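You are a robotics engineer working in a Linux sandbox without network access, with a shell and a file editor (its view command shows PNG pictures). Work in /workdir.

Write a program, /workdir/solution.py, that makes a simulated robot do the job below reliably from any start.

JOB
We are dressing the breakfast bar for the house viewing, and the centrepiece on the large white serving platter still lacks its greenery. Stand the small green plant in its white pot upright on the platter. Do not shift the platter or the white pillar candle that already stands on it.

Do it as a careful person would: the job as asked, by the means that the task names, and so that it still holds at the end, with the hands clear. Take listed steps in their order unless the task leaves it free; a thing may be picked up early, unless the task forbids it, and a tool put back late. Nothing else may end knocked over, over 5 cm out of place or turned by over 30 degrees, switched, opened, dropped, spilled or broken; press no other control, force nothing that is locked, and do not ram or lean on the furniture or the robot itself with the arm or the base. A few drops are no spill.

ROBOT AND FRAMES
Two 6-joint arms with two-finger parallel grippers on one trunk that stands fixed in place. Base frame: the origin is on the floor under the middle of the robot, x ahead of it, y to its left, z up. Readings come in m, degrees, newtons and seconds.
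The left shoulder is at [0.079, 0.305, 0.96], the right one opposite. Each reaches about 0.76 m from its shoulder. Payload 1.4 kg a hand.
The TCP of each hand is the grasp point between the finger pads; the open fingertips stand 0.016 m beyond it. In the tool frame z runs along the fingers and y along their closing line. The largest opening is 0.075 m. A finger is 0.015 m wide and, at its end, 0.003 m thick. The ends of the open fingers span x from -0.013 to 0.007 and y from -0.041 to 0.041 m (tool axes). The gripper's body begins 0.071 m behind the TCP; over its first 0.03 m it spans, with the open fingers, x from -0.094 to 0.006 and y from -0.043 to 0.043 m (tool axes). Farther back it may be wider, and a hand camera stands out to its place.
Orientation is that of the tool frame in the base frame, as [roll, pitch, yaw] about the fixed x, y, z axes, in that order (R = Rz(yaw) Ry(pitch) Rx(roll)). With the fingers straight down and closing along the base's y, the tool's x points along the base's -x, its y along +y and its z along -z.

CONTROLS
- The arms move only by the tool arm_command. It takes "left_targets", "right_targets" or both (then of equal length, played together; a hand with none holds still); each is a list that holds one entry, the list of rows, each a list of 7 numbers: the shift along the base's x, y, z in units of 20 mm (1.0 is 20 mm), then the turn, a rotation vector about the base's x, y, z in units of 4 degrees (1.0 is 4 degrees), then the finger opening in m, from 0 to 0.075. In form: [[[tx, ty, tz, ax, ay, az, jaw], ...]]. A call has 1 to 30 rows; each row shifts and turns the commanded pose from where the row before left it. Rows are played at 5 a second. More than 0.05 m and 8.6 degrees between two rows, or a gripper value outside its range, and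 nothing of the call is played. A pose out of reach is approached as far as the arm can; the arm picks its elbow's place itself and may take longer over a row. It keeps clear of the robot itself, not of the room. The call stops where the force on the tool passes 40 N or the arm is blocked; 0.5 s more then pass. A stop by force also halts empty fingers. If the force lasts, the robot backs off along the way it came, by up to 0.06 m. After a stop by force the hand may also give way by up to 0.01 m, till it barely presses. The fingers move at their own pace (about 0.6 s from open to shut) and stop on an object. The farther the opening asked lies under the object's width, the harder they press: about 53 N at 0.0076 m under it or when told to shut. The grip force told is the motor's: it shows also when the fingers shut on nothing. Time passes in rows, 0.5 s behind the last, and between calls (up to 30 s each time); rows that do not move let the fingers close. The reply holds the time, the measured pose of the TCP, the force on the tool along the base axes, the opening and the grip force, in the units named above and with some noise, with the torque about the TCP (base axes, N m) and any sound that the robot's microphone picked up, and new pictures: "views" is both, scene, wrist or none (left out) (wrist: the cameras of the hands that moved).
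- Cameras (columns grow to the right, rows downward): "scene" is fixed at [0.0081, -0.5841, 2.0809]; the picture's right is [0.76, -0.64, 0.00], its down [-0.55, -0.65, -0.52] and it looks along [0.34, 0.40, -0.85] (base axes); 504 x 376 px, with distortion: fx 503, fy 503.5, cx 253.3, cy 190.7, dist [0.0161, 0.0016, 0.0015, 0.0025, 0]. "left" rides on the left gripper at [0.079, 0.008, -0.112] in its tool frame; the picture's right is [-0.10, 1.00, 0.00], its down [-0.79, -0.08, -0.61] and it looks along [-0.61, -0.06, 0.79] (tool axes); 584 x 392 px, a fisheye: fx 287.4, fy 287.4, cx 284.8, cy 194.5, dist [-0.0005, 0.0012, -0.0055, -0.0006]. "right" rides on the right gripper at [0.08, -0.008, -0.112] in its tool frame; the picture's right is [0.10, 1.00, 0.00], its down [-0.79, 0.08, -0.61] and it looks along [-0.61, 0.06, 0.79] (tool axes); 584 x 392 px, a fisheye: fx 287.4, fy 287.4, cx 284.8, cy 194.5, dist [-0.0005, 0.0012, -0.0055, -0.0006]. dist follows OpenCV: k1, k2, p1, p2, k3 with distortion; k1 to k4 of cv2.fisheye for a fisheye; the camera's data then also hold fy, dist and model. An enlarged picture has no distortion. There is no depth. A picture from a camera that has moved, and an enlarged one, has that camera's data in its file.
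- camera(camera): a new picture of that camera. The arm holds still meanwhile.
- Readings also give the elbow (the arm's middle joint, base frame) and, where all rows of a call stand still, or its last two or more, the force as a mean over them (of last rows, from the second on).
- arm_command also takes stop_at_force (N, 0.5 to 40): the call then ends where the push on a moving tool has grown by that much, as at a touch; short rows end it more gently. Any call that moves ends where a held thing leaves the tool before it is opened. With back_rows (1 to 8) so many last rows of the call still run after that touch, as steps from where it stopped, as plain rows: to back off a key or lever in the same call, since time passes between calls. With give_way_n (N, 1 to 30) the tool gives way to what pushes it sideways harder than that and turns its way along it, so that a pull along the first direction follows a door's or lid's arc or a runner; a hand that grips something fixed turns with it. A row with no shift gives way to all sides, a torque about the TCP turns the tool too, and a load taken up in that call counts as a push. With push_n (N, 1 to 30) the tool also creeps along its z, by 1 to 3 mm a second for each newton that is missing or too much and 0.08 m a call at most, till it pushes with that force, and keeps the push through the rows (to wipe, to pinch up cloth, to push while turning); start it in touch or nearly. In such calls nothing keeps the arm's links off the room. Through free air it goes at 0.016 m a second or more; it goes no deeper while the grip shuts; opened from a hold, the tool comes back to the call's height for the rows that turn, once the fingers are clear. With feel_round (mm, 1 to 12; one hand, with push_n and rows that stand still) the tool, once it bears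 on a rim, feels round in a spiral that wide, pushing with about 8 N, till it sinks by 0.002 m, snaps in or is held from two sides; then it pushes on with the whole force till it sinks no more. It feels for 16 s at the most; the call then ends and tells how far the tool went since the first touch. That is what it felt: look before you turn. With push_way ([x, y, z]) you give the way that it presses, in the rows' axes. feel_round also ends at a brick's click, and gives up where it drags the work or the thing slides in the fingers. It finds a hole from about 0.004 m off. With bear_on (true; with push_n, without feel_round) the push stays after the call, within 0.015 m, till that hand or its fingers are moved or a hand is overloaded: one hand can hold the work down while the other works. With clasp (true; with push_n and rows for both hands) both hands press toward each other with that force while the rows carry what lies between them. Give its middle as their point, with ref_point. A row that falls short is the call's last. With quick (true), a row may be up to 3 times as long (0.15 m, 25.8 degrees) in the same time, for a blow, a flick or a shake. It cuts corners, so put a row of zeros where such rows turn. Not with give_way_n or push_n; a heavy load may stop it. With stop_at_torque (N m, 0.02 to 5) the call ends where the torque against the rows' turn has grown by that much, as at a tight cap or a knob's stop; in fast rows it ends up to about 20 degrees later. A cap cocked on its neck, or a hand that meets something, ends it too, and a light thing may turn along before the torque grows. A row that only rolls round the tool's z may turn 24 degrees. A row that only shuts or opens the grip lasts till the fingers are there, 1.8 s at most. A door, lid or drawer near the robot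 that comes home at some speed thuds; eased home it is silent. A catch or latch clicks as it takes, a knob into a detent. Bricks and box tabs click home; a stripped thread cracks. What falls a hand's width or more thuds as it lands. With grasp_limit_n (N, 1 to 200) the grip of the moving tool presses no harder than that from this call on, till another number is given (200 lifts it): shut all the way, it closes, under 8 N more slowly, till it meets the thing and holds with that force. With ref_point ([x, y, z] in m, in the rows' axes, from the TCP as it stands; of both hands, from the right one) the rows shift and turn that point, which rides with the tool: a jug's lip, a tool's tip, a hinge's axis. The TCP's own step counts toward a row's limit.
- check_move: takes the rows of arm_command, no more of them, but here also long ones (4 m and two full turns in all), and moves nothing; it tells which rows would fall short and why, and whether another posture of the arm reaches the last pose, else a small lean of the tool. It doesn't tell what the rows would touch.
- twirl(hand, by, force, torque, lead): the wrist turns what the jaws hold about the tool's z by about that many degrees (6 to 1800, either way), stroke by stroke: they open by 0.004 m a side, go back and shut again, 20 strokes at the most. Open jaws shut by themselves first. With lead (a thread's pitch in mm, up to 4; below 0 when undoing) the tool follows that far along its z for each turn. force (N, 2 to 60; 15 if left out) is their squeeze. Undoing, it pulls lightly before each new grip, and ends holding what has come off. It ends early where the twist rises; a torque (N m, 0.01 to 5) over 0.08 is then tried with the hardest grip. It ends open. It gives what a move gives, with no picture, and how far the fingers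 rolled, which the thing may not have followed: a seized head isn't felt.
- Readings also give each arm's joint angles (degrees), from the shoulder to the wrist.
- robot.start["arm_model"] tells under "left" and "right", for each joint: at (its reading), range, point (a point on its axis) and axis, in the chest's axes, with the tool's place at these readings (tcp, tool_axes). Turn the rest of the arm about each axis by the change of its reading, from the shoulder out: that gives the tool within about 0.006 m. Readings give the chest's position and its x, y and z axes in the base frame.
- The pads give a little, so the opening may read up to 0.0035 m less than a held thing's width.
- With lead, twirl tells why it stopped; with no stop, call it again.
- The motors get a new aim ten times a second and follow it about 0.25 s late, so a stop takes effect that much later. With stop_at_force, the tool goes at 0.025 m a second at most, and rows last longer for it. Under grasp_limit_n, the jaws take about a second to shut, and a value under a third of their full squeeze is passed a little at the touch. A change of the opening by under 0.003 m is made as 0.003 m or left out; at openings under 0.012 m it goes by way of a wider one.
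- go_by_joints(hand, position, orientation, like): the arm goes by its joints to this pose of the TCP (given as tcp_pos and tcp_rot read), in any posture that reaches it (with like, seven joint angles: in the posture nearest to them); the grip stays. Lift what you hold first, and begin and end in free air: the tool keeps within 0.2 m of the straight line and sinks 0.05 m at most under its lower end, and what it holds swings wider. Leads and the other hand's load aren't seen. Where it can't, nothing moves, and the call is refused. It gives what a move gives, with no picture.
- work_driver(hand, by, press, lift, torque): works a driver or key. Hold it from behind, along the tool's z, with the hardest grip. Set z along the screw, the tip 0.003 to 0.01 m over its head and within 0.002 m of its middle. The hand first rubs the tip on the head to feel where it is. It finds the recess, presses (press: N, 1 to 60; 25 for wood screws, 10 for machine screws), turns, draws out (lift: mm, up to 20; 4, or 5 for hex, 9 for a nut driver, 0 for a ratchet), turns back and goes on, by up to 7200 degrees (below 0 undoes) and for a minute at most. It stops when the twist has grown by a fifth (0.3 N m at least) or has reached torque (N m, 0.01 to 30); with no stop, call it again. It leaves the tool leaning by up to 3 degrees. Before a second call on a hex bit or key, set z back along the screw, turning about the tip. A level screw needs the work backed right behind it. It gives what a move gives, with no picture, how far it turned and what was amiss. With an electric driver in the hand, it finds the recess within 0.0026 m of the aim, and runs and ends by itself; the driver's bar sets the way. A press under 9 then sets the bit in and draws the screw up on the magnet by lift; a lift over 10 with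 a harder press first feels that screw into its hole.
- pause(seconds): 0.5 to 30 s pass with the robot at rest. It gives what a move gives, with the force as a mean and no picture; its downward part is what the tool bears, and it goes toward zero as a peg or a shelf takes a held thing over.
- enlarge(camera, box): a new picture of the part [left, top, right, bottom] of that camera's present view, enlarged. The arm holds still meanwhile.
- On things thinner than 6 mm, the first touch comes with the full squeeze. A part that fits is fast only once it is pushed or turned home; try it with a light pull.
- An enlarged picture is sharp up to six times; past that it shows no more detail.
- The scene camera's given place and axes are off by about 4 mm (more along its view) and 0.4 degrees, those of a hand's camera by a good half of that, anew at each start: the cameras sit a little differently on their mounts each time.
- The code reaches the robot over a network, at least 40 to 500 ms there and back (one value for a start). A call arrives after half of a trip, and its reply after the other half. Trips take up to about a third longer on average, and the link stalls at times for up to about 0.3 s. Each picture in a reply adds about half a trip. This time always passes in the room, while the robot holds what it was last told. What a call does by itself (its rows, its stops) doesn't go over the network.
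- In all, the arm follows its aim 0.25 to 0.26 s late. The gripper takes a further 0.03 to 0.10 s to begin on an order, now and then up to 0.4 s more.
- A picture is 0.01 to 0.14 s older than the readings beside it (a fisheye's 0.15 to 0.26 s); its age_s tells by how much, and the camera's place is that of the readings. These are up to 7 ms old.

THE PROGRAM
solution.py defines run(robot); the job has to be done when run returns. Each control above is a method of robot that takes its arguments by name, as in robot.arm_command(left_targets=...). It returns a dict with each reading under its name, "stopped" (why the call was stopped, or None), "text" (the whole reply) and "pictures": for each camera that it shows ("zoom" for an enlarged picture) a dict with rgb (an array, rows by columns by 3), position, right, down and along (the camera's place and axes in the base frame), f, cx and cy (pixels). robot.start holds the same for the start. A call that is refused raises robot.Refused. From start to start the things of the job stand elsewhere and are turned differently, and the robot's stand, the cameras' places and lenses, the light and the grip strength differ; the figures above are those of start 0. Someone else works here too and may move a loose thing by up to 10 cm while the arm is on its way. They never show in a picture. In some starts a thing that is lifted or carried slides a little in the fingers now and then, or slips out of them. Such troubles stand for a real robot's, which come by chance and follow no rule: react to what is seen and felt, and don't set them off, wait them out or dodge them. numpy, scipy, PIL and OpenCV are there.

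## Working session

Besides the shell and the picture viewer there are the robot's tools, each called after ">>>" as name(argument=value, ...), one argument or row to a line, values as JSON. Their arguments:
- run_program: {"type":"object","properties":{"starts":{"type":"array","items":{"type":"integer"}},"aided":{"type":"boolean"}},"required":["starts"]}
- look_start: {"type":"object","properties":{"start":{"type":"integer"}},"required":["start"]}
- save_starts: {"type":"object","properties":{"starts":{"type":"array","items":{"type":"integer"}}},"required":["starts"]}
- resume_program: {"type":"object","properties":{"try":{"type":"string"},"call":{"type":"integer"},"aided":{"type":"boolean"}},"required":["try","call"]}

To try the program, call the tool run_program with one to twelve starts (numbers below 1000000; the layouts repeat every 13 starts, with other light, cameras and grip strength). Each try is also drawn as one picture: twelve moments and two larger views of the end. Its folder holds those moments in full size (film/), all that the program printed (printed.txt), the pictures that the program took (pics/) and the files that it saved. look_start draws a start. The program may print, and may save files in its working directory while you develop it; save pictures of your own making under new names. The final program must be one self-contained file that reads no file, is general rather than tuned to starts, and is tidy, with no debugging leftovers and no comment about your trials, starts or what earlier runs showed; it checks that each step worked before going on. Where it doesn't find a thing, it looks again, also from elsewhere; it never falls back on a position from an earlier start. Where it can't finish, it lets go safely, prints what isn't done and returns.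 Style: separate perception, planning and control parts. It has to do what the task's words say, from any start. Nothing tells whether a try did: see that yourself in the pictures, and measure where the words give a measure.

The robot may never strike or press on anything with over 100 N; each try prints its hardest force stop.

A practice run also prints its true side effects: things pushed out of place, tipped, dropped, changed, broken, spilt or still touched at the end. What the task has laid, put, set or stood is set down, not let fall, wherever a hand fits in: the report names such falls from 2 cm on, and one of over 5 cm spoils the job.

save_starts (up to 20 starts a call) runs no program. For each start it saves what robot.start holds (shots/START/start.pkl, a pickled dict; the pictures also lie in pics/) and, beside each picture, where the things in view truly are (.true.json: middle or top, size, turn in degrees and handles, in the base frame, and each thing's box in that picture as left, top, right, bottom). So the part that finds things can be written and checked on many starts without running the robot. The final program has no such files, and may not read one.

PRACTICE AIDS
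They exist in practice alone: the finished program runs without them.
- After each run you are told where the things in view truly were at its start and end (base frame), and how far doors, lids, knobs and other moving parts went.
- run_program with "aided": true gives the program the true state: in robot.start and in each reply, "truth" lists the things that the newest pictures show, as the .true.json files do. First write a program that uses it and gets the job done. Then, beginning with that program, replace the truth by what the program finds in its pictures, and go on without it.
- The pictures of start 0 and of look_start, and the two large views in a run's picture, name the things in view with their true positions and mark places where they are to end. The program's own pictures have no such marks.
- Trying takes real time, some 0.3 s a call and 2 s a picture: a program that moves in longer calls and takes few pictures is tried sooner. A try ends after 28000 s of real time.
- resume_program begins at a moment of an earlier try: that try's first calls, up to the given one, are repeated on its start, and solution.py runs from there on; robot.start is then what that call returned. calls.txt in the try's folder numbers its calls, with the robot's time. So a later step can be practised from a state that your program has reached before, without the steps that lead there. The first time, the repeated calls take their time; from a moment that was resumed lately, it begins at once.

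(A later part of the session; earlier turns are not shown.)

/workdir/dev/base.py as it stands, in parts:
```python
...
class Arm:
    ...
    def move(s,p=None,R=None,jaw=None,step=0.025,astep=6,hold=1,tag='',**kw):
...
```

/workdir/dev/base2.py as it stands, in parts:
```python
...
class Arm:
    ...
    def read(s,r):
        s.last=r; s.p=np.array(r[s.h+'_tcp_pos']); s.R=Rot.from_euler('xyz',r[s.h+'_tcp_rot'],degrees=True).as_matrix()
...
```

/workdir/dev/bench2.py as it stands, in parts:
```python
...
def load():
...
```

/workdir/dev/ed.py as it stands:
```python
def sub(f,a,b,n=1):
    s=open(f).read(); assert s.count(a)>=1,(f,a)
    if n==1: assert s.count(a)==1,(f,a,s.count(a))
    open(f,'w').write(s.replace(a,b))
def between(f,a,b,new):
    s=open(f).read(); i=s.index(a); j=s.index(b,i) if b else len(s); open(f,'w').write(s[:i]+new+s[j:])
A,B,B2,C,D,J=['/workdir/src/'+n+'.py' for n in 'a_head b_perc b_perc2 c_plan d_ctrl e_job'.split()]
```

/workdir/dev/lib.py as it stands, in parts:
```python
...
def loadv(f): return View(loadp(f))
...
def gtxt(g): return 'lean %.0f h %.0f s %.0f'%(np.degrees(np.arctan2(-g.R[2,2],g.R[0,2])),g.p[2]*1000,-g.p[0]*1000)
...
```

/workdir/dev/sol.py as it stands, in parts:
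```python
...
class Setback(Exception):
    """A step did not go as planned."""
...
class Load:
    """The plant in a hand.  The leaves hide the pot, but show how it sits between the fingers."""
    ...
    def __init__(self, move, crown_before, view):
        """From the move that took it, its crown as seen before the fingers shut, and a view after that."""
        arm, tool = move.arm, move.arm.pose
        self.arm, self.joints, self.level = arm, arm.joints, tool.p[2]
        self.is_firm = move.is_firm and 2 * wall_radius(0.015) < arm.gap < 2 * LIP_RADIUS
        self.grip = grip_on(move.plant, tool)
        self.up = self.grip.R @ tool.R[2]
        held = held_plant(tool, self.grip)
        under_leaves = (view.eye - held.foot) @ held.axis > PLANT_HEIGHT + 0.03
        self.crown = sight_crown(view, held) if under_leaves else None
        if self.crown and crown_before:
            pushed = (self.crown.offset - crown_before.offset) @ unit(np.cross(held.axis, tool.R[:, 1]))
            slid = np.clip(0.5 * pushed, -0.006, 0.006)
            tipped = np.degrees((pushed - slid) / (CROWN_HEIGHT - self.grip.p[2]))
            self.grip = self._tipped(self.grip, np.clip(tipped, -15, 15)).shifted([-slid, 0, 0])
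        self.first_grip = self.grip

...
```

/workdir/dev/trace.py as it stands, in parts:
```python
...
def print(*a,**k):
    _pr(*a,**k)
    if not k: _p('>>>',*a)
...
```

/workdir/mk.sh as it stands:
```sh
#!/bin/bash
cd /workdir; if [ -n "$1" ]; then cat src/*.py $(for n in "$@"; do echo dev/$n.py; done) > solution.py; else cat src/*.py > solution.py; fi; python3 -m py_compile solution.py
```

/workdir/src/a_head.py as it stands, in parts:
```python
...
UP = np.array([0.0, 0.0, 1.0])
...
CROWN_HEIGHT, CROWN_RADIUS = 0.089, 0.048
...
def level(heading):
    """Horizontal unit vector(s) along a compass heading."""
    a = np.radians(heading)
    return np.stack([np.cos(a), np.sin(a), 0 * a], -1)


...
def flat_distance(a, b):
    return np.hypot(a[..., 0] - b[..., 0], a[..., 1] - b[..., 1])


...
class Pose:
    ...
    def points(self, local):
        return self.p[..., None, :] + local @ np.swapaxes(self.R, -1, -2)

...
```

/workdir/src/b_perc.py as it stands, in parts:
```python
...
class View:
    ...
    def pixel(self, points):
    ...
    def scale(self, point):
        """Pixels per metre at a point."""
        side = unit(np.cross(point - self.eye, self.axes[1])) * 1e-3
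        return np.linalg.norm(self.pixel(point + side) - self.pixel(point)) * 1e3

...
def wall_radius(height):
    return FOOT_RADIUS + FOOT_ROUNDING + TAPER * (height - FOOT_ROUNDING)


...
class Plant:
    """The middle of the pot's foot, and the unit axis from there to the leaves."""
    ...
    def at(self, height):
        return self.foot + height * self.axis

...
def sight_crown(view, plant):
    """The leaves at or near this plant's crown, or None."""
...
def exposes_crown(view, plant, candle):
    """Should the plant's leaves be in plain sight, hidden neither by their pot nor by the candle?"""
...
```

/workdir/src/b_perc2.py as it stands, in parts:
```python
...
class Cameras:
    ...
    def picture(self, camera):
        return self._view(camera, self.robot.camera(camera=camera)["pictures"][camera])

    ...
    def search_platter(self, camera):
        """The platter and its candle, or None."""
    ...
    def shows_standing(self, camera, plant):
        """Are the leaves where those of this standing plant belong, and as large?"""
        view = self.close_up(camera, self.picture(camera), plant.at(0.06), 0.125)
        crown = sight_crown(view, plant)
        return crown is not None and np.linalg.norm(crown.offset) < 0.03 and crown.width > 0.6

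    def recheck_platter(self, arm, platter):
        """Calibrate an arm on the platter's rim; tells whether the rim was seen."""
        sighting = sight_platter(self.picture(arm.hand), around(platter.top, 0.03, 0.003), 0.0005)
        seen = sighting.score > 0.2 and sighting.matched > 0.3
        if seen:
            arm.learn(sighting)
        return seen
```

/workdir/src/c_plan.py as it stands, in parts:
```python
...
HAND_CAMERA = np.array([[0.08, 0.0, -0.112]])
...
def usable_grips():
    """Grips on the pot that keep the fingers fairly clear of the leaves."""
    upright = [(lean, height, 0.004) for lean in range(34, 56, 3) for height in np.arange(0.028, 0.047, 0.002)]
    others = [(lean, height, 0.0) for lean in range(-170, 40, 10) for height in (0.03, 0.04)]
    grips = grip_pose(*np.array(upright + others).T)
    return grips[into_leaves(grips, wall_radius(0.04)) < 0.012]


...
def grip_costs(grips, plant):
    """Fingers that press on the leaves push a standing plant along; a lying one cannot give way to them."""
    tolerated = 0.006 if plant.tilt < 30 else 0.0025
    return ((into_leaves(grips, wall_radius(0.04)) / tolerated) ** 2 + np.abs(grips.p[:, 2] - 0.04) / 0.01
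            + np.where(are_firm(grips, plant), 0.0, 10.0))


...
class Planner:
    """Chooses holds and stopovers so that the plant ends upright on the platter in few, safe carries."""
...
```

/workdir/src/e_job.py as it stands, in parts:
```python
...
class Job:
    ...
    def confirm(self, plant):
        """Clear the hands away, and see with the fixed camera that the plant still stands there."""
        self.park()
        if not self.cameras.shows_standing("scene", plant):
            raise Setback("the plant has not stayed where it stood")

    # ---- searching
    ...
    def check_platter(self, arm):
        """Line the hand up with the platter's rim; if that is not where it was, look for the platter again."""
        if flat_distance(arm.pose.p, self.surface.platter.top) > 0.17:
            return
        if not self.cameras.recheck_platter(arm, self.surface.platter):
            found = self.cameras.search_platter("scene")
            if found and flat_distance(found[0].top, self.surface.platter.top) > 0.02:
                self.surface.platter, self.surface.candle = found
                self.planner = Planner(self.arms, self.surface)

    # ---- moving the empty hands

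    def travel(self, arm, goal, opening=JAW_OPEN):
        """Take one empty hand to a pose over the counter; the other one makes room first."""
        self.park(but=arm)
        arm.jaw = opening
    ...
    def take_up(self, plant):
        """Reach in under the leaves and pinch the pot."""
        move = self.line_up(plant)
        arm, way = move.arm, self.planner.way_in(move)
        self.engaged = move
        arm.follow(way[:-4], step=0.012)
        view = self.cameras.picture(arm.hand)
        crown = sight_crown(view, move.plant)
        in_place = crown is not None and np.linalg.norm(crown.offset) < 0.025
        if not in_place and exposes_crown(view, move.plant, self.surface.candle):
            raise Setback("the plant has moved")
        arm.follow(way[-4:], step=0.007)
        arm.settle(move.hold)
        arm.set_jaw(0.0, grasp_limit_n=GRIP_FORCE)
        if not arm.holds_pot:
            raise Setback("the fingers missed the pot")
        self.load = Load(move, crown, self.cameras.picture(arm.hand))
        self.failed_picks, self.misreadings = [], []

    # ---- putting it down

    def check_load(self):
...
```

View /workdir/dev/t.png

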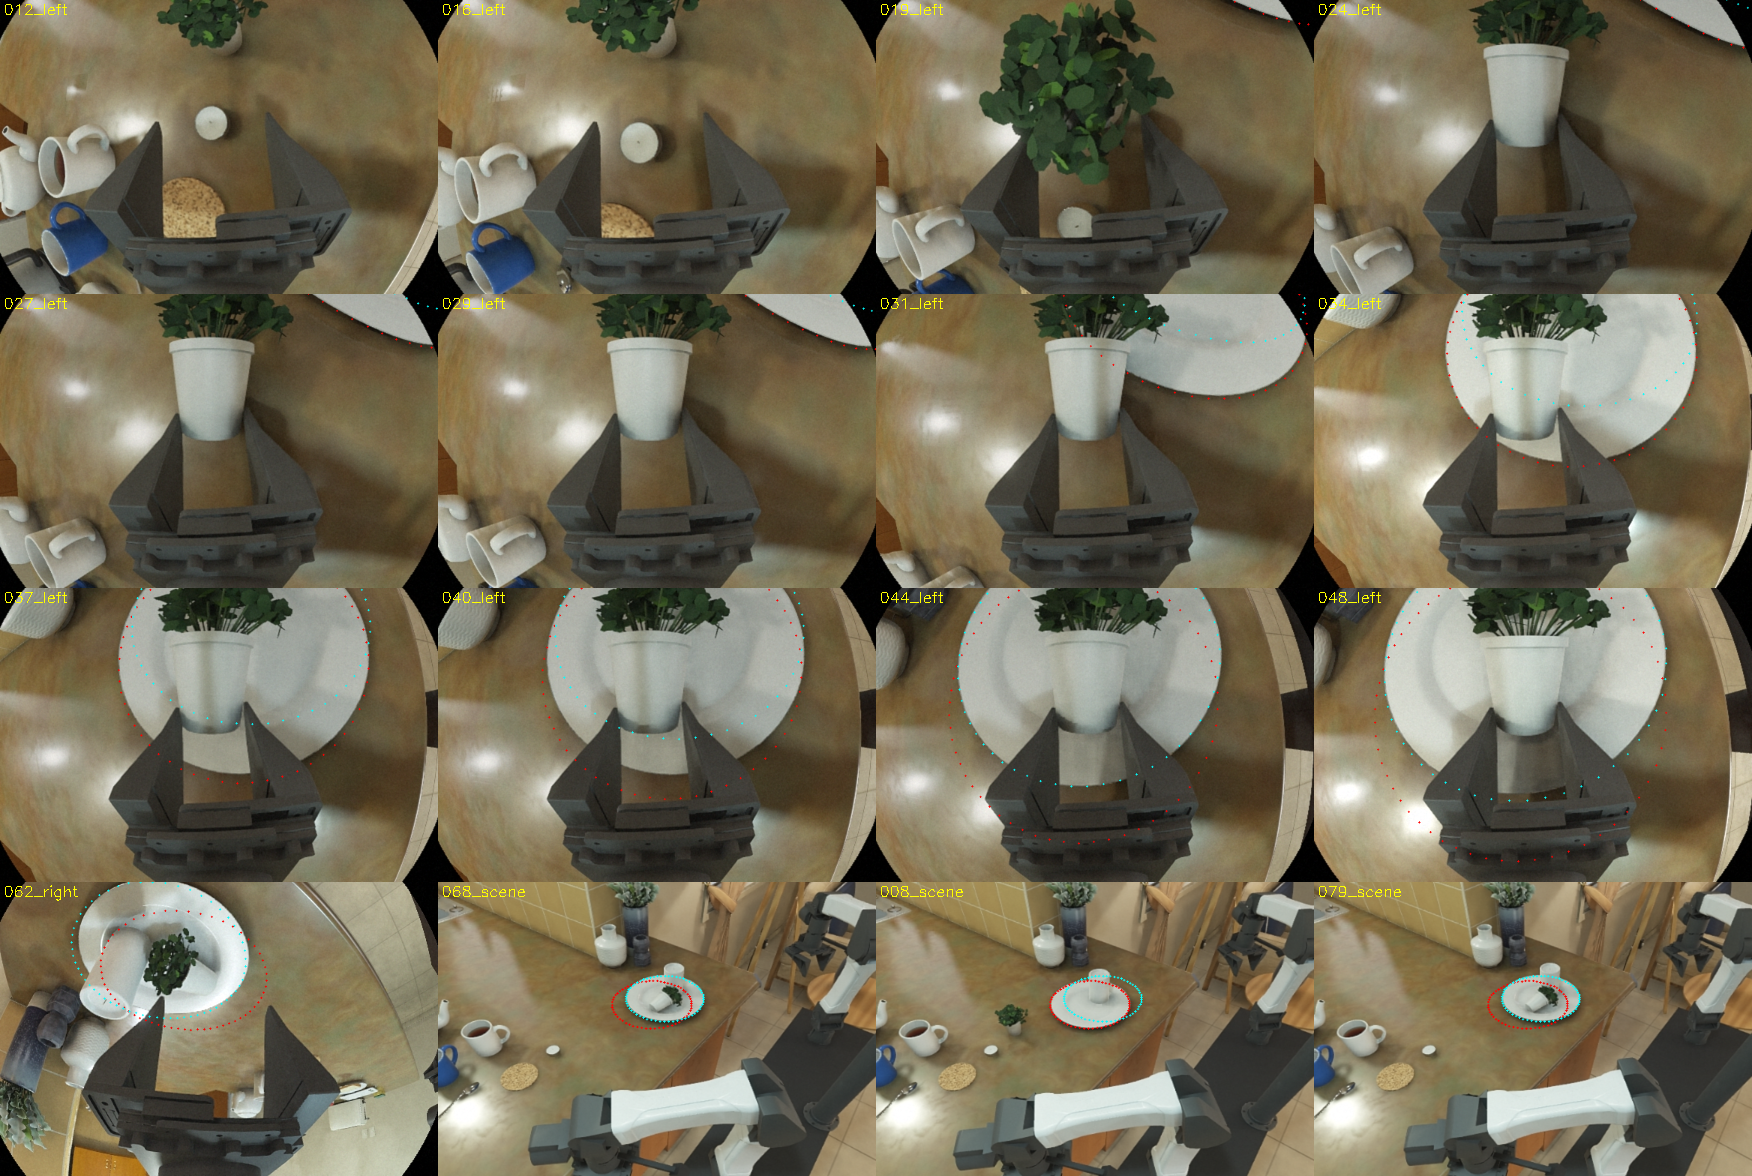

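```bash
cd /workdir; grep -n "^def \|^class \|^    def " src/b_perc.py src/b_perc2.py | cut -c1-130; sed -n '/^class Crown/,/^class Cameras/p' src/b_perc2.py src/b_perc.py | head -120; sed -n '/^class Cameras/,$p' src/b_perc2.py
```

```text
src/b_perc.py:5:class View:
src/b_perc.py:8:    def __init__(self, picture, doubt=None):
src/b_perc.py:22:    def doubt(self, point):
src/b_perc.py:29:    def _distort(self, xy):
src/b_perc.py:39:    def pixel(self, points):
src/b_perc.py:48:    def ray(self, uv):
src/b_perc.py:57:    def on_level(self, uv, z):
src/b_perc.py:62:    def scale(self, point):
src/b_perc.py:67:    def shows(self, uv, margin=2):
src/b_perc.py:70:    def tones(self, blur):
src/b_perc.py:78:    def disregard(self, platter, candle, near):
src/b_perc.py:87:    def leaves(self):
src/b_perc.py:96:def sample(image, uv):
src/b_perc.py:104:def edge_frames(view, points, ahead):
src/b_perc.py:111:def edge_strength(tones, uv, along, normal, reach):
src/b_perc.py:119:def snap_to_edges(view, points, ahead, reach):
src/b_perc.py:133:def fit_edges(view, outline, pivot, spread, rough, reaches):
src/b_perc.py:142:    def placed(draw):
src/b_perc.py:148:    def misses(draw):
src/b_perc.py:151:    def residuals(draw):
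src/b_perc.py:164:def wall_radius(height):
src/b_perc.py:168:def plant_points(bushiness):
src/b_perc.py:176:class Plant:
src/b_perc.py:183:    def at(self, height):
src/b_perc.py:187:    def tilt(self):
src/b_perc.py:191:    def middle(self):
src/b_perc.py:195:    def frame(self):
src/b_perc.py:200:    def resting(cls, middle, leans, floor_at):
src/b_perc.py:208:    def rings(self, eye):
src/b_perc.py:220:    def outline(self, eye):
src/b_perc.py:240:    def screens(self, points, eye):
src/b_perc.py:245:    def patches(self, eye):
src/b_perc.py:253:def match_plant(view, plant, reach, step=0.002, depths=(0.0,), rolls=(0.0,)):
src/b_perc.py:280:def ways_to_rest():
src/b_perc.py:287:def resting_leeway(plant, slack):
src/b_perc.py:299:def find_crowns(view):
src/b_perc.py:312:def resting_guesses(view, crown, floor_at):
src/b_perc.py:324:def swung_guesses(plant):
src/b_perc.py:332:class Crown:
src/b_perc.py:339:def sight_crown(view, plant):
src/b_perc.py:357:def exposes_crown(view, plant, candle):
src/b_perc.py:367:class Sighting:
src/b_perc.py:376:    def sure(self):
src/b_perc.py:380:def sight_plant(view, guesses, reach, slack=0.03, unlikeliness=lambda plant: 0.0, **search):
src/b_perc2.py:4:class Round:
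src/b_perc2.py:9:    def rim(self, _eye=None):
src/b_perc2.py:13:    def pillar(self, eye):
src/b_perc2.py:25:def counter_places(step, z):
src/b_perc2.py:31:def around(point, reach, step):
src/b_perc2.py:37:def whiter_inside(view, places, inner, outer):
src/b_perc2.py:47:def sight_platter(view, places, slack):
src/b_perc2.py:61:def sight_candle(view, platter):
src/b_perc2.py:74:def find_trinkets(view, plant):
src/b_perc2.py:90:class Cameras:
src/b_perc2.py:93:    def __init__(self, robot, arms):
src/b_perc2.py:96:    def _view(self, camera, picture):
src/b_perc2.py:99:    def picture(self, camera):
src/b_perc2.py:102:    def close_up(self, camera, view, point, radius):
src/b_perc2.py:114:    def search_platter(self, camera):
src/b_perc2.py:125:    def search_plant(self, camera, surface, unlikeliness):
src/b_perc2.py:141:    def recheck_plant(self, arm, plant, surface, slack):
src/b_perc2.py:152:    def shows_standing(self, camera, plant):
src/b_perc2.py:158:    def recheck_platter(self, arm, platter):
class Crown:
    """How the leaves appear in a picture, compared with where a plant's crown should be."""
    offset: np.ndarray      # from the expected middle to the one that is seen
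    width: float            # extent across the picture, as a share of a full crown's
    height: float           # the same down the picture


def sight_crown(view, plant):
    """The leaves at or near this plant's crown, or None."""
    middle = plant.at(CROWN_HEIGHT)
    pixel, radius = view.pixel(middle), CROWN_RADIUS * view.scale(middle)
    kernel = cv2.getStructuringElement(cv2.MORPH_ELLIPSE, (2 * int(radius / 8) + 3,) * 2)
    solid = cv2.morphologyEx(view.leaves().astype(np.uint8), cv2.MORPH_CLOSE, kernel)
    solid = cv2.morphologyEx(solid, cv2.MORPH_OPEN, kernel)
    outlines = [outline for outline in cv2.findContours(solid, cv2.RETR_EXTERNAL, cv2.CHAIN_APPROX_SIMPLE)[0]
                if cv2.pointPolygonTest(outline, tuple(map(float, pixel)), True) > -0.5 * radius]
    moments = max(map(cv2.moments, outlines), key=lambda m: m["m00"], default=None)
    if moments is None or moments["m00"] < 0.08 * np.pi * radius ** 2:
        return None
    ray = view.ray(np.array([moments["m10"], moments["m01"]]) / moments["m00"])
    across = plant.axis if abs(ray @ plant.axis) > 0.7 else ray
    return Crown(view.eye + ray * ((middle - view.eye) @ across) / (ray @ across) - middle,
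                 *(2 * np.sqrt(moments[spread] / moments["m00"]) / radius for spread in ("mu20", "mu02")))


def exposes_crown(view, plant, candle):
    """Should the plant's leaves be in plain sight, hidden neither by their pot nor by the candle?"""
    crown = plant.at(CROWN_HEIGHT)
    line = np.linspace(view.eye, crown, 12)
    behind_candle = ((flat_distance(line, candle.top) < candle.radius) & (line[:, 2] < candle.top[2] + 0.01)).any()
    behind_pot = (view.eye - plant.foot) @ plant.axis < LIP_TOP
    return view.shows(view.pixel(crown), margin=40) and not behind_candle and not behind_pot


@dataclass
class Sighting:
    """A fitted thing, how well it matched, and what the fit says about the camera's error."""
    thing: object
    score: float
    matched: float
    camera_draw: np.ndarray
    camera_covariance: np.ndarray

    @property
    def sure(self):
        return self.matched >= 0.6 and self.score + 0.3 * self.matched >= 0.6


def sight_plant(view, guesses, reach, slack=0.03, unlikeliness=lambda plant: 0.0, **search):
    """Match each guess roughly, fit the best few closely, and keep the best of those."""
    rough, sightings = [], []
    for guess in guesses:
        score, match = match_plant(view, guess, reach, **search)
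        rough.append((score - unlikeliness(guess), match, guess))
    rough.sort(key=lambda trial: -trial[0])
    for score, match, guess in rough[:3]:
        if score < rough[0][0] - 0.15:
            break
        leeway = resting_leeway(guess, slack)
        spread = np.hstack([leeway, -view.doubt(guess.foot)])
        draw, covariance, matched = fit_edges(view, guess.outline, guess.foot, spread, match, (0.004, 0.002, 0.0012))
        seen, actual = (Plant(guess.foot + twist[:3], turn(twist[3:]) @ guess.axis)
                        for twist in (spread @ draw, leeway @ draw[:6]))
        score = match_plant(view, seen, 0.0, step=0.001)[0] - 0.004 * draw @ draw - unlikeliness(actual)
        sightings.append(Sighting(actual, score, matched, draw[6:], covariance[6:, 6:]))
    return max(sightings, key=lambda sighting: sighting.score)
class Cameras:
    """Takes the pictures, and finds things in them.  What a hand's camera sees also calibrates its arm."""

    def __init__(self, robot, arms):
        self.robot, self.arms = robot, {arm.hand: arm for arm in arms}

    def _view(self, camera, picture):
        return self.arms[camera].view(picture) if camera in self.arms else View(picture)

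    def picture(self, camera):
        return self._view(camera, self.robot.camera(camera=camera)["pictures"][camera])

    def close_up(self, camera, view, point, radius):
        """An enlarged picture around a point; the view itself where enlarging would not help."""
        middle, reach = view.pixel(point), radius * view.scale(point)
        low, high = np.maximum(middle - reach, 0), np.minimum(middle + reach, view.size)
        if (high - low).min() < 20 or ((high - low) / view.size).max() > 0.6:
            return view
        try:
            reply = self.robot.enlarge(camera=camera, box=[int(edge) for edge in (*low, *high)])
        except self.robot.Refused:
            return view
        return self._view(camera, reply["pictures"]["zoom"])

    def search_platter(self, camera):
        """The platter and its candle, or None."""
        view = self.picture(camera)
        rough = sight_platter(view, counter_places(0.007, RIM_Z), 0.03)
        if rough.score < 0.45:
            return None
        view = self.close_up(camera, view, rough.thing.top + 0.02 * UP, 0.15)
        platter = sight_platter(view, around(rough.thing.top, 0.012, 0.003), 0.03)
        candle, score = sight_candle(view, platter.thing)
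        return (platter.thing, candle) if platter.score > 0.45 and score > 0.45 else None

    def search_plant(self, camera, surface, unlikeliness):
        """The best sighting of the plant anywhere on the counter, or None."""
        view, sightings = self.picture(camera), []
        for crown in find_crowns(view)[:3]:
            place = view.on_level(crown, COUNTER_Z + 0.065)
            close = self.close_up(camera, view, place, 0.125)
            crown = min(find_crowns(close) or [close.pixel(place)],
                        key=lambda pixel: np.linalg.norm(pixel - close.pixel(place)))
            close.disregard(surface.platter, surface.candle, place)
            guesses = resting_guesses(close, crown, surface.floor)
            sighting = sight_plant(close, guesses, 0.022, unlikeliness=unlikeliness)
            if sighting.sure:
                return sighting
            sightings.append(sighting)
        return max(sightings, key=lambda sighting: sighting.score, default=None)

    def recheck_plant(self, arm, plant, surface, slack):
        """The plant as a hand's camera sees it near an estimate, or None."""
        view = self.close_up(arm.hand, self.picture(arm.hand), plant.at(0.03), 0.065)
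        view.disregard(surface.platter, surface.candle, plant.foot)
        sighting = sight_plant(view, swung_guesses(plant), 0.012 + 3 * slack, slack,
                               depths=(-0.014, 0.0, 0.014), rolls=(-5.0, 0.0, 5.0))
        if sighting.score < 0.3 or sighting.matched < 0.5:
            return None
        arm.learn(sighting)
        return sighting.thing

    def shows_standing(self, camera, plant):
        """Are the leaves where those of this standing plant belong, and as large?"""
        view = self.close_up(camera, self.picture(camera), plant.at(0.06), 0.125)
        crown = sight_crown(view, plant)
        return crown is not None and np.linalg.norm(crown.offset) < 0.03 and crown.width > 0.6

    def recheck_platter(self, arm, platter):
        """Calibrate an arm on the platter's rim; tells whether the rim was seen."""
        sighting = sight_platter(self.picture(arm.hand), around(platter.top, 0.03, 0.003), 0.0005)
        seen = sighting.score > 0.2 and sighting.matched > 0.3
        if seen:
            arm.learn(sighting)
        return seen
```

```bash
cd /workdir; sed -n '/def rake/,$p' src/c_plan.py | sed -n '28,140p'
```

```text
    def way_in(self, move):
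        """Poses from the near look to the hold, raised where the hand has to pass over something low."""
        poses, rise = [move.hold], 0.0
        for distance in np.linspace(0, NEAR_LOOK, 16)[1:]:
            gap = self.surface.clearance(move.backed(distance).points(HAND_POINTS), 0.006, self.surface.trinkets)
            rise = min(max(rise, 0.006 - gap), 0.5 * distance)
            poses.append(move.backed(distance, rise))
        return poses[::-1]

    def headroom(self, pose, grip, things):
        """How far a hand and the plant in it are above what is under them."""
        return self.surface.clearance(loaded_points(pose, grip), 0.012, things)

    def carry_route(self, arm, grip, goal):
        """Poses that take the held plant over a goal, low above the counter, so that it cannot fall far.

        It is lifted over a thing only where the way would take it nearer to that than it already is.
        """
        points, things = loaded_points(arm.pose, grip), []
        for thing in self.surface.things:
            beside = flat_distance(points[points[:, 2] < thing.top[2]], thing.top).min(initial=np.inf)
            things.append(Round(thing.top, min(thing.radius, beside - 0.012)))

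        def rise_needed(pose):
            arriving = flat_distance(pose.p, goal.p) < 0.025
            return CARRY_HEADROOM - self.headroom(pose, grip, () if arriving else things)

        return route(arm, goal, rise_needed)


def travel_route(arm, goal):
    """Poses that take the empty hand to a goal, above everything on the counter."""
    return [*route(arm, goal, lambda pose: TRAVEL_Z - pose.points(HAND_POINTS)[:, 2].min()), goal]


def route(arm, goal, rise_needed):
    """The straight way by the joints, with the shoulder turned to give each pose the height that it needs."""
    start, end = arm.joints, arm.joints_near(goal)
    count = 2 + int(max(np.degrees(np.abs(end - start).max()) / 3, arm.pose.gap_to(goal)[0] / 0.012))
    joints = np.linspace(start, end, count)
    apart = np.abs(np.subtract.outer(range(count), range(count)))
    rises = np.zeros(count)
    for _ in range(3):
        poses = [arm.pose_at(q, rise) for q, rise in zip(joints, rises)]
        rises = np.maximum((rises + [rise_needed(pose) for pose in poses] - 0.006 * apart).max(1), 0)
    return [arm.pose_at(q, rise) for q, rise in zip(joints, rises)]


def lookout(arm, place, standoff=0.05):
    """A pose from which a hand's camera looks down on a place; the larger the standoff, the more from the side."""
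    root = arm.kinematics.root
    heading, distance = heading_of(place - root), np.clip(flat_distance(place, root) - standoff, 0.25, 0.46)
    return Pose(at_height(root + distance * level(heading), TRAVEL_Z + 0.025), radial_hand(heading, 80))


def patrol(arm):
    """Places on the counter that an arm looks over when there is no better hint."""
    root = arm.kinematics.root
    return [root + 0.4 * level(-np.copysign(heading, root[1])) for heading in (15, 50)]


def best_move(arm, holds, plant, costs):
    best = np.unravel_index(costs.argmin(), costs.shape)
    return Move(arm, holds[best], plant, costs[best]) if np.isfinite(costs[best]) else None


def cheapest(moves):
    return min(filter(None, moves), key=lambda move: move.cost, default=None)
```

```bash
cd /workdir/dev; cat > t33.py <<'E'
from lib import *
import re
d='/workdir/runs/070_start3017/pics/'
pl=Plant(np.array([.669,.183,.9])-.008*level(np.array(-171.)),UP)
for n in ('019_left','024_left','027_left'):
    v=loadv(d+n+'.png'); print(n,sight_crown(v,pl),v.pixel(pl.at(CROWN_HEIGHT)),CROWN_RADIUS*v.scale(pl.at(CROWN_HEIGHT)),v.eye)
rows=[]
for f in sorted(glob.glob('/workdir/runs/0[3-6]*_start*/trace.txt')):
    L=open(f).read().split('\n')
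    for i,l in enumerate(L):
        if '__init__ firm' not in l: continue
        pk=[k for k in L[:i] if ' pick ' in k and 'none' not in k][-1]
        m=re.search(r'pick ([lr]) lean (-?\d+) h (\d+).*roll (-?\d+).* tilt (\d+)/',pk)
        gap=[k for k in L[:i] if 'set_jaw' in k][-1].split()[-1]
        c=L[i-1]; cm=re.search(r'sight_crown (None|\[(.*)\] w([\d.]+) h([\d.]+))(.*tilt (\d+))?',c)
        if not m: continue
        nx=[re.search(r'tilt (\d+)$',k) for k in L[i+1:i+4] if 'sight_crown' in k]
        off=np.linalg.norm([float(x) for x in cm[2].split()]) if cm and cm[2] else -1
        rows.append((f.split('/')[3],m[1],int(m[2]),int(m[5]),float(gap),'-' if not cm else 'None' if cm[1]=='None' else 'c',round(off),float(cm[3] or 0) if cm else 0,float(cm[4] or 0) if cm else 0,int(cm[6]) if cm and cm[6] else -1))
U=[r for r in rows if r[3]<30]; print(len(rows),len(U))
for r in U:
    if r[5]!='c' or r[8]<.66 or r[9]>13 or r[6]>20: print(r)
print('h pct',np.percentile([r[8] for r in U if r[5]=='c'],[0,2,10,50,90,100]),'gap',np.percentile([r[4] for r in U],[0,2,10,50,90,100]))
print('lying'); 
for r in rows:
    if r[3]>=30 and r[5]!='-': print(r)
E
python3 t33.py
```

```text
019_left Crown(offset=array([-0.013, -0.001,  0.   ]), width=np.float64(0.8406097377729913), height=np.float64(0.8999690738948356)) [234.06  107.897] 129.765785007543 [0.62  0.196 1.08 ]
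024_left None [228.024 185.684] 148.43660395111857 [0.632 0.171 1.07 ]
027_left None [241.471 186.083] 129.00901308404022 [0.629 0.17  1.083]
201 124
('031_start150', 'r', 43, 0, 52.4, 'c', 9, 0.8, 0.63, 9)
('058_start235', 'l', 52, 0, 49.8, 'c', 8, 0.8, 0.83, 15)
('058_start241', 'r', 43, 0, 51.4, 'c', 11, 0.79, 0.64, 6)
('067_start267', 'r', 43, 0, 54.1, 'c', 12, 0.85, 0.64, 11)
h pct [0.63  0.654 0.7   0.8   0.85  0.93 ] gap [49.3   50.138 51.    52.4   54.2   55.5  ]
lying
('030_start182', 'l', 40, 74, 52.5, 'c', 7, 0.92, 0.82, 68)
('030_start183', 'l', 49, 72, 49.8, 'c', 2, 0.74, 0.8, 72)
('031_start141', 'l', 34, 73, 55.1, 'c', 8, 0.82, 0.72, 77)
('031_start141', 'l', 40, 78, 52.0, 'c', 12, 0.79, 0.79, 78)
('031_start146', 'r', 37, 77, 54.5, 'c', 8, 0.79, 0.77, 76)
('031_start147', 'l', 40, 76, 55.0, 'c', 9, 0.77, 0.75, 76)
('031_start153', 'r', 40, 75, 52.8, 'c', 8, 0.83, 0.73, 74)
('031_start155', 'r', 43, 77, 51.4, 'c', 9, 0.8, 0.76, 78)
('040_start184', 'l', 37, 74, 54.1, 'c', 9, 0.83, 0.74, 74)
('040_start184', 'l', 40, 75, 52.4, 'c', 9, 0.84, 0.82, 74)
('040_start187', 'r', 40, 73, 52.0, 'c', 2, 0.76, 0.8, 72)
('040_start191', 'r', 37, 73, 55.7, 'c', 3, 0.79, 0.66, 68)
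('040_start196', 'l', 34, 75, 54.2, 'c', 10, 0.81, 0.77, 76)
('041_start199', 'l', 40, 75, 54.2, 'c', 7, 0.79, 0.76, 76)
('041_start202', 'r', 40, 78, 53.7, 'c', 6, 0.83, 0.74, 79)
('041_start202', 'r', 40, 76, 52.5, 'c', 10, 0.77, 0.82, 76)
('044_start212', 'r', 40, 62, 52.7, 'c', 6, 0.84, 0.76, 62)
('044_start212', 'l', 37, 73, 56.1, 'c', 9, 0.8, 0.8, 74)
('045_start212', 'r', 40, 62, 53.4, 'c', 5, 0.82, 0.74, 63)
('046_start215', 'l', 40, 75, 51.2, 'c', 6, 0.79, 0.82, 76)
('046_start216', 'r', 43, 73, 50.7, 'c', 4, 0.75, 0.86, 74)
('046_start218', 'l', 40, 74, 53.9, 'c', 11, 0.75, 0.78, 76)
('046_start219', 'l', 40, 73, 52.1, 'c', 3, 0.77, 0.82, 72)
('047_start141', 'l', 40, 75, 51.9, 'c', 10, 0.8, 0.82, 78)
('048_start212', 'r', 40, 62, 53.6, 'c', 5, 0.83, 0.75, 63)
('049_start212', 'r', 43, 74, 51.5, 'c', 5, 0.77, 0.84, 74)
('050_start223', 'r', 40, 72, 49.7, 'c', 5, 0.97, 0.86, 68)
('050_start223', 'r', 40, 70, 50.8, 'c', 3, 0.96, 0.81, 68)
('050_start223', 'r', 40, 73, 53.7, 'c', 5, 0.87, 0.75, 68)
('050_start225', 'r', 37, 66, 54.0, 'c', 7, 0.84, 0.73, 66)
('050_start226', 'r', 34, 68, 54.5, 'c', 7, 0.9, 0.74, 67)
('050_start227', 'r', 37, 79, 51.6, 'c', 5, 0.86, 0.72, 78)
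('050_start229', 'r', 37, 73, 53.7, 'c', 10, 0.79, 0.85, 74)
('058_start232', 'r', 40, 74, 53.6, 'c', 6, 0.8, 0.85, 74)
('058_start238', 'l', 37, 67, 54.6, 'c', 4, 0.81, 0.75, 64)
('058_start239', 'l', 40, 76, 53.1, 'c', 7, 0.81, 0.83, 76)
('058_start239', 'l', 37, 77, 54.9, 'c', 8, 0.78, 0.78, 76)
('058_start239', 'l', 37, 75, 54.7, 'c', 6, 0.84, 0.71, 74)
('058_start240', 'r', 43, 75, 52.6, 'c', 6, 0.76, 0.82, 76)
('059_start224', 'r', 40, 73, 52.4, 'c', 8, 0.85, 0.75, 74)
('060_start227', 'r', 40, 79, 49.8, 'c', 15, 0.87, 0.77, 78)
('061_start231', 'r', 34, 71, 53.5, 'c', 5, 0.72, 0.73, 73)
('063_start241', 'r', 46, 72, 51.1, 'c', 10, 0.8, 0.75, 74)
('064_start245', 'l', 40, 71, 53.0, 'c', 3, 0.75, 0.8, 72)
('064_start245', 'r', 43, 73, 51.3, 'c', 3, 0.73, 0.78, 72)
('064_start245', 'r', 46, 73, 50.3, 'c', 4, 0.71, 0.83, 72)
('064_start247', 'l', 40, 70, 53.4, 'c', 11, 0.87, 0.82, 67)
('064_start252', 'r', 40, 76, 51.0, 'c', 8, 0.91, 0.83, 68)
('066_start2000', 'l', 40, 73, 52.5, 'c', 2, 0.74, 0.78, 72)
('066_start2000', 'l', 40, 73, 52.5, 'c', 3, 0.74, 0.78, 72)
('066_start2002', 'r', 46, 76, 50.0, 'c', 9, 0.74, 0.83, 76)
('067_start264', 'l', 37, 75, 55.1, 'c', 8, 0.83, 0.78, 77)
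('067_start271', 'r', 37, 75, 54.1, 'c', 9, 0.78, 0.73, 76)
('067_start271', 'r', 40, 75, 53.7, 'c', 9, 0.79, 0.83, 76)
('068_start276', 'r', 46, 75, 51.0, 'c', 3, 0.75, 0.85, 76)
('068_start280', 'r', 37, 73, 55.4, 'c', 2, 0.69, 0.68, 72)
```

```bash
cd /workdir; cat > solution.py <<'E'
def run(robot):
    s = robot.start
    print({k: s[k] for k in s if k.startswith('left_') and 'pict' not in k})
    for cam in ('left', 'scene'):
        r = robot.camera(camera=cam)
        print([(t['centre'], t['tilt'], t['yaw']) for t in r['truth'] if 'small pot' in t['name'] and 'goal' not in t['name']])
    r = robot.enlarge(camera='scene', box=[110, 120, 230, 230])
E
```

```text
(no output)
```

>>> resume_program(
  try="070_start3017",
  call=16,
  aided=true,
)

```text
start 3017: the program ran to its end; ended at 29 s after 3 calls; force stops 0; side effects: none; picture: runs/071_start3017/film.png
truly, at the start (base frame, m): small pot plant middle [0.669, 0.183, 0.955], turned -171.0 degrees; serving platter middle [0.57, -0.07, 0.912], turned -90.0 degrees; pillar candle middle [0.57, -0.118, 0.964], turned -90.0 degrees; coaster middle [0.66, 0.41, 0.903], turned -90.0 degrees; tealight middle [0.66, 0.29, 0.908], turned -90.0 degrees; bar cupboard right door middle [0.388, 0.294, 0.492], turned to 0.0 degrees (shut 0.0, open 92.0)
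truly, at the end (base frame, m): small pot plant middle [0.669, 0.183, 0.955], turned -171.0 degrees; serving platter middle [0.57, -0.07, 0.912], turned -90.0 degrees; pillar candle middle [0.57, -0.118, 0.964], turned -90.0 degrees; tealight middle [0.66, 0.29, 0.908], turned -90.0 degrees; coaster middle [0.66, 0.41, 0.903], turned -90.0 degrees; mug middle [0.82, 0.38, 0.947], turned -120.0 degrees; teaspoon middle [0.715, 0.56, 0.907], turned -82.0 degrees; mug middle [0.83, 0.52, 0.947], turned -70.0 degrees; squat vase middle [0.868, -0.19, 0.988], turned -90.0 degrees
truly, parts that move: bar cupboard right door turns from 0 (shut) to 92 (open) degrees: 0 at the start, 0 to 0 on the way, 0 at the end
{'left_tcp_pos': [0.6627, 0.2086, 0.9506], 'left_tcp_rot': [-161.1, -35.7, -79.1], 'left_force': [1.7, 1.3, -0.2], 'left_ft_torque': [-0.06, 0.06, -0.05], 'left_finger_gap': 0.0751, 'left_grasp_force': 0.0, 'left_joint angles': [-2.6, 56.5, 0.0, 44.3, 51.6, 60.0, 111.9], 'left_elbow': [0.3001, 0.3111, 1.1061]}
[([0.669, 0.183, 0.955], 0, -171.0)]
[([0.669, 0.183, 0.955], 0, -171.0)]
```

>>> resume_program(
  try="070_start3017",
  call=18,
  aided=true,
)

```text
start 3017: the program ran to its end; ended at 32 s after 3 calls; force stops 0; side effects: pot plant is still touched; picture: runs/072_start3017/film.png
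truly, at the start (base frame, m): small pot plant middle [0.669, 0.183, 0.955], turned -171.0 degrees; serving platter middle [0.57, -0.07, 0.912], turned -90.0 degrees; pillar candle middle [0.57, -0.118, 0.964], turned -90.0 degrees; coaster middle [0.66, 0.41, 0.903], turned -90.0 degrees; tealight middle [0.66, 0.29, 0.908], turned -90.0 degrees; bar cupboard right door middle [0.388, 0.294, 0.492], turned to 0.0 degrees (shut 0.0, open 92.0)
truly, at the end (base frame, m): small pot plant middle [0.671, 0.178, 0.956], turned -171.0 degrees; serving platter middle [0.57, -0.07, 0.912], turned -90.0 degrees; pillar candle middle [0.57, -0.118, 0.964], turned -90.0 degrees; tealight middle [0.66, 0.29, 0.908], turned -90.0 degrees; coaster middle [0.66, 0.41, 0.903], turned -90.0 degrees; mug middle [0.82, 0.38, 0.947], turned -120.0 degrees; teaspoon middle [0.715, 0.56, 0.907], turned -82.0 degrees; mug middle [0.83, 0.52, 0.947], turned -70.0 degrees; squat vase middle [0.868, -0.19, 0.988], turned -90.0 degrees
truly, parts that move: bar cupboard right door turns from 0 (shut) to 92 (open) degrees: 0 at the start, 0 to 0 on the way, 0 at the end
{'left_tcp_pos': [0.6726, 0.1835, 0.9394], 'left_tcp_rot': [-161.8, -36.1, -78.9], 'left_force': [-8.5, -0.2, -0.9], 'left_ft_torque': [0.04, 0.01, -0.02], 'left_finger_gap': 0.0751, 'left_grasp_force': 0.1, 'left_joint angles': [0.0, 60.6, 0.0, 39.3, 51.6, 60.7, 114.7], 'left_elbow': [0.3101, 0.2998, 1.0889]}
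[([0.671, 0.178, 0.956], 5, -171.0)]
[([0.671, 0.178, 0.956], 5, -171.0)]
```

>>> resume_program(
  try="070_start3017",
  call=19,
  aided=true,
)

```text
start 3017: the program ran to its end; ended at 34 s after 3 calls; force stops 0; side effects: pot plant tipped; pot plant is still touched; picture: runs/073_start3017/film.png
truly, at the start (base frame, m): small pot plant middle [0.669, 0.183, 0.955], turned -171.0 degrees; serving platter middle [0.57, -0.07, 0.912], turned -90.0 degrees; pillar candle middle [0.57, -0.118, 0.964], turned -90.0 degrees; coaster middle [0.66, 0.41, 0.903], turned -90.0 degrees; tealight middle [0.66, 0.29, 0.908], turned -90.0 degrees; bar cupboard right door middle [0.388, 0.294, 0.492], turned to 0.0 degrees (shut 0.0, open 92.0)
truly, at the end (base frame, m): small pot plant middle [0.684, 0.133, 0.935], turned -175.0 degrees; serving platter middle [0.57, -0.07, 0.912], turned -90.0 degrees; pillar candle middle [0.57, -0.118, 0.964], turned -90.0 degrees; tealight middle [0.66, 0.29, 0.908], turned -90.0 degrees; coaster middle [0.66, 0.41, 0.903], turned -90.0 degrees; mug middle [0.82, 0.38, 0.947], turned -120.0 degrees; teaspoon middle [0.715, 0.56, 0.907], turned -82.0 degrees; mug middle [0.83, 0.52, 0.947], turned -70.0 degrees; squat vase middle [0.868, -0.19, 0.988], turned -90.0 degrees
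truly, parts that move: bar cupboard right door turns from 0 (shut) to 92 (open) degrees: 0 at the start, 0 to 0 on the way, 0 at the end
{'left_tcp_pos': [0.675, 0.1819, 0.9401], 'left_tcp_rot': [-161.0, -36.3, -79.4], 'left_force': [0.1, 0.0, 1.1], 'left_mean force': [-0.51, 0.45, 0.82], 'left_ft_torque': [0.08, 0.11, -0.04], 'left_finger_gap': 0.0449, 'left_grasp_force': 31.0, 'left_joint angles': [0.2, 60.8, 0.0, 39.1, 50.9, 60.7, 114.8], 'left_elbow': [0.311, 0.2991, 1.089]}
[([0.684, 0.133, 0.935], 76, -175.0)]
[([0.684, 0.133, 0.935], 76, -175.0)]
```

```bash
cd /workdir; ./mk.sh; md5sum solution.py
```

```text
2bc94940aa9a5279cc2bf7b6294caa8a  solution.py
```

```bash
cd /workdir/dev; cat > t34.py <<'E'
import glob,re
import numpy as np
rows=[]
for f in sorted(glob.glob('/workdir/runs/0[3-6]*_start*/trace.txt')):
    L=open(f).read().split('\n')
    for i,l in enumerate(L):
        if '__init__ firm' not in l: continue
        pk=[k for k in L[:i] if ' pick ' in k and 'none' not in k][-1]
        m=re.search(r'pick ([lr]) lean (-?\d+) h (\d+).*roll (-?\d+).* tilt (\d+)/',pk)
        gap=float([k for k in L[:i] if 'set_jaw' in k][-1].split()[-1])
        if not m: continue
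        mon='sight_crown' in L[i-1]
        rel=[k for k in L[i:] if 'release' in k]; 
        j=L.index(rel[0]) if rel else len(L)
        put=[k for k in L[i:j] if ' put [' in k]
        rows.append((mon,f.split('/')[3],m[1],int(m[2]),int(m[3]),int(m[5]),gap,l.split()[-1],(put[-1].split('cost')[-1] if put else ''),rel[0].split('true')[-1][:34] if rel else ''))
for r in rows:
    if not r[0] or r[6]<49.5: print(*r)
R=[r for r in rows if r[0]]; print(len(R),sorted({r[3] for r in R}))
E
python3 t34.py; cat > t35.py <<'E'
from lib import *
G=usable_grips(); ly=Plant(np.zeros(3),level(np.array(0.)))
for i in range(len(G.p)):
    g=G[i]; print(gtxt(g),'eye %.0f'%(1e3*g.points(HAND_CAMERA)[0,2]),'c %.1f/%.1f'%(grip_costs(G,Plant(np.zeros(3),UP))[i],grip_costs(G,ly)[i]),end=' | ') if abs(g.p[2]-.04)<.001 or abs(g.p[2]-.03)<.001 else None
E
python3 t35.py
```

```text
False 031_start141 r -150 41 73 57.6 False  27.0 (472 211) tilt 68/90  468 212 z-16 yaw -173 tilt 76 lag
False 031_start153 l -160 40 76 54.0 True  24.9 (471 91) tilt 68/-60  474 82 z-13 yaw 28 tilt 66 lag -0
False 040_start184 r -160 40 71 54.9 True  23.8 (422 99) tilt 68/120  427 108 z-19 yaw 26 tilt 73 lag -
False 040_start187 l -160 40 73 56.6 True  23.5 (481 28) tilt 68/-60  481 34 z-21 yaw 11 tilt 69 lag 3.
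False 041_start199 l -160 40 76 55.4 True  24.0 (467 219) tilt 68/-90  455 214 z-18 yaw 176 tilt 72 lag 
False 041_start202 l -150 40 77 53.2 True  22.2 (469 40) tilt 68/-60  456 29 z-13 yaw -162 tilt 67 lag 
False 044_start212 l -150 40 74 53.8 True  25.4 (468 217) tilt 68/-90  457 210 z-20 yaw -178 tilt 74 lag
False 047_start141 r -150 41 73 56.6 True  27.3 (475 130) tilt 68/60  471 126 z-14 yaw 169 tilt 73 lag 
False 049_start212 l -150 40 77 55.0 True  24.9 (468 217) tilt 68/-90  455 208 z-18 yaw -172 tilt 71 lag
False 050_start223 l -160 40 67 54.9 True  23.6 (417 82) tilt 68/-60  430 78 z-19 yaw -79 tilt 65 lag 1
False 050_start229 r -150 40 71 54.1 True  27.7 (533 6) tilt 68/-60  551 -18 z-20 yaw -141 tilt 71 lag
False 058_start232 l -150 40 71 54.7 True  24.0 (455 52) tilt 68/-60  468 32 z-20 yaw -151 tilt 75 lag 
False 058_start233 r -160 40 66 54.8 True  23.1 (475 -81) tilt 68/-60  507 -105 z18 yaw -98 tilt 66 lag 
False 058_start239 r -150 40 75 56.0 True  26.9 (470 118) tilt 68/60  484 123 z-15 yaw -35 tilt 69 lag 
False 059_start224 r 10 40 76 55.0 True  24.3 (465 -18) tilt 68/-60  590 -190 z3 yaw 8 tilt 78 lag 0.0
False 059_start224 r 10 40 73 53.6 True  24.6 (465 -18) tilt 68/-60  486 -9 z-19 yaw 33 tilt 72 lag 8.
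False 060_start227 r 10 40 78 53.0 True  23.3 (417 -17) tilt 68/-60  430 -10 z-14 yaw 46 tilt 73 lag 1
False 061_start231 l -150 30 73 52.1 True  24.6 (479 82) tilt 68/-60  601 -80 z-19 yaw 17 tilt 72 lag -
False 063_start241 r -160 40 68 55.3 True  26.1 (468 27) tilt 68/-60  482 38 z-19 yaw 29 tilt 72 lag 5.
False 064_start252 l -160 40 70 55.0 True  23.4 (475 37) tilt 68/-60  472 17 z-22 yaw -125 tilt 68 lag 
True 067_start260 l 43 40 0 49.3 True  7.8 (504 43) tilt 0/0  513 50 z0 yaw 170 tilt 1 lag 8.2 
False 067_start271 l -160 40 77 56.8 True  23.5 (479 31) tilt 68/-60  466 26 z-15 yaw -157 tilt 70 lag 
180 [34, 37, 40, 43, 46, 49, 52]
lean 34 h 30 s 4 eye 159 c 1.0/1.0 | lean 34 h 40 s 4 eye 169 c 0.0/0.0 | lean 37 h 30 s 4 eye 161 c 1.0/1.0 | lean 37 h 40 s 4 eye 171 c 0.0/0.0 | lean 40 h 30 s 4 eye 163 c 1.0/1.0 | lean 40 h 40 s 4 eye 173 c 0.1/0.8 | lean 43 h 30 s 4 eye 165 c 1.0/1.0 | lean 43 h 40 s 4 eye 175 c 0.7/4.2 | lean 46 h 30 s 4 eye 166 c 1.0/1.0 | lean 46 h 40 s 4 eye 176 c 1.6/9.1 | lean 49 h 30 s 4 eye 167 c 1.3/12.4 | lean 49 h 40 s 4 eye 177 c 2.9/26.5 | lean 52 h 30 s 4 eye 168 c 2.3/18.7 | lean 55 h 30 s 4 eye 168 c 3.4/25.1 | lean -170 h 30 s 0 eye -68 c 1.0/1.0 | lean -170 h 40 s 0 eye -58 c 1.6/9.1 | lean -160 h 30 s 0 eye -83 c 1.0/1.0 | lean -160 h 40 s 0 eye -73 c 0.0/0.0 | lean -150 h 30 s 0 eye -95 c 1.0/1.0 | lean -150 h 40 s 0 eye -85 c 0.0/0.0 | lean -140 h 30 s 0 eye -103 c 1.0/1.0 | lean -140 h 40 s 0 eye -93 c 0.0/0.0 | lean -130 h 30 s 0 eye -107 c 1.0/1.0 | lean -130 h 40 s 0 eye -97 c 0.0/0.0 | lean -120 h 30 s 0 eye -107 c 1.0/1.0 | lean -120 h 40 s 0 eye -97 c 0.0/0.0 | lean -110 h 30 s 0 eye -103 c 1.0/1.0 | lean -110 h 40 s 0 eye -93 c 0.0/0.0 | lean -100 h 30 s 0 eye -94 c 1.0/1.0 | lean -100 h 40 s 0 eye -84 c 0.0/0.0 | lean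 -90 h 30 s 0 eye -82 c 1.0/1.0 | lean -90 h 40 s 0 eye -72 c 0.0/0.0 | lean -80 h 30 s 0 eye -66 c 1.0/1.0 | lean -80 h 40 s 0 eye -56 c 0.0/0.0 | lean -70 h 30 s 0 eye -48 c 1.0/1.0 | lean -70 h 40 s 0 eye -38 c 0.0/0.0 | lean -60 h 30 s 0 eye -27 c 1.0/1.0 | lean -60 h 40 s 0 eye -17 c 0.0/0.0 | lean -50 h 30 s 0 eye -4 c 1.0/1.0 | lean -50 h 40 s 0 eye 6 c 0.0/0.0 | lean -40 h 30 s 0 eye 19 c 1.0/1.0 | lean -40 h 40 s 0 eye 29 c 0.0/0.0 | lean -30 h 30 s 0 eye 43 c 1.0/1.0 | lean -30 h 40 s 0 eye 53 c 0.0/0.0 | lean -20 h 30 s 0 eye 67 c 1.0/1.0 | lean -20 h 40 s 0 eye 77 c 0.0/0.0 | lean -10 h 30 s 0 eye 89 c 1.0/1.0 | lean -10 h 40 s 0 eye 99 c 0.0/0.0 | lean 0 h 30 s 0 eye 110 c 1.0/1.0 | lean 0 h 40 s 0 eye 120 c 0.0/0.0 | lean 10 h 30 s 0 eye 128 c 1.0/1.0 | lean 10 h 40 s 0 eye 138 c 0.0/0.0 | lean 20 h 30 s 0 eye 143 c 1.0/1.0 | lean 20 h 40 s 0 eye 153 c 0.0/0.0 | lean 30 h 30 s 0 eye 155 c 1.0/1.0 | lean 30 h 40 s 0 eye 165 c 0.0/0.0 | 
```

```bash
cd /workdir/dev; cat > /tmp/e.py <<'E'
from ed import *
sub(D,'2 * wall_radius(0.015) < arm.gap','2 * wall_radius(0.028) < arm.gap')
sub(D,'''        self.crown = sight_crown(view, held) if under_leaves else None
''','''        self.crown = sight_crown(view, held) if under_leaves else None
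        self.has_toppled = under_leaves and not (self.crown and self.crown.is_near and self.crown.height > 0.55)
''')
sub(B,'''    height: float           # the same down the picture
''','''    height: float           # the same down the picture

    @property
    def is_near(self):
        return np.linalg.norm(self.offset) < 0.025
''')
sub(J,'''        in_place = crown is not None and np.linalg.norm(crown.offset) < 0.025
        if not in_place and exposes_crown(view, move.plant, self.surface.candle):
''','''        if not (crown and crown.is_near) and exposes_crown(view, move.plant, self.surface.candle):
''')
sub(J,'''        self.load = Load(move, crown, self.cameras.picture(arm.hand))
        self.failed_picks, self.misreadings = [], []
''','''        load = Load(move, crown, self.cameras.picture(arm.hand))
        if load.has_toppled:
            raise Setback("the plant has tipped over as the fingers shut")
        self.load, self.failed_picks, self.misreadings = load, [], []
''')
sub(J,'''        if not self.cameras.recheck_platter(arm, self.surface.platter):
            found = self.cameras.search_platter("scene")
            if found and flat_distance(found[0].top, self.surface.platter.top) > 0.02:
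                self.surface.platter, self.surface.candle = found
                self.planner = Planner(self.arms, self.surface)
''','''        if not self.cameras.recheck_platter(arm, self.surface.platter):
            self.relocate_platter()

    def relocate_platter(self):
        """See with the fixed camera whether the platter has moved, and if so, plan anew."""
        found = self.cameras.search_platter("scene")
        if found and flat_distance(found[0].top, self.surface.platter.top) > 0.02:
            print("The platter is no longer where it was.")
            self.surface.platter, self.surface.candle = found
            self.planner = Planner(self.arms, self.surface)
''')
sub(J,'''        if not self.cameras.shows_standing("scene", plant):
            raise Setback("the plant has not stayed''','''        if not self.cameras.shows_standing("scene", plant):
            self.relocate_platter()
            raise Setback("the plant has not stayed''')
E
PYTHONPATH=. python3 /tmp/e.py; cd ..; ./mk.sh trace; diff -r src bak/src_ctx10 | grep -c '^[<>]'
```

```text
30
```

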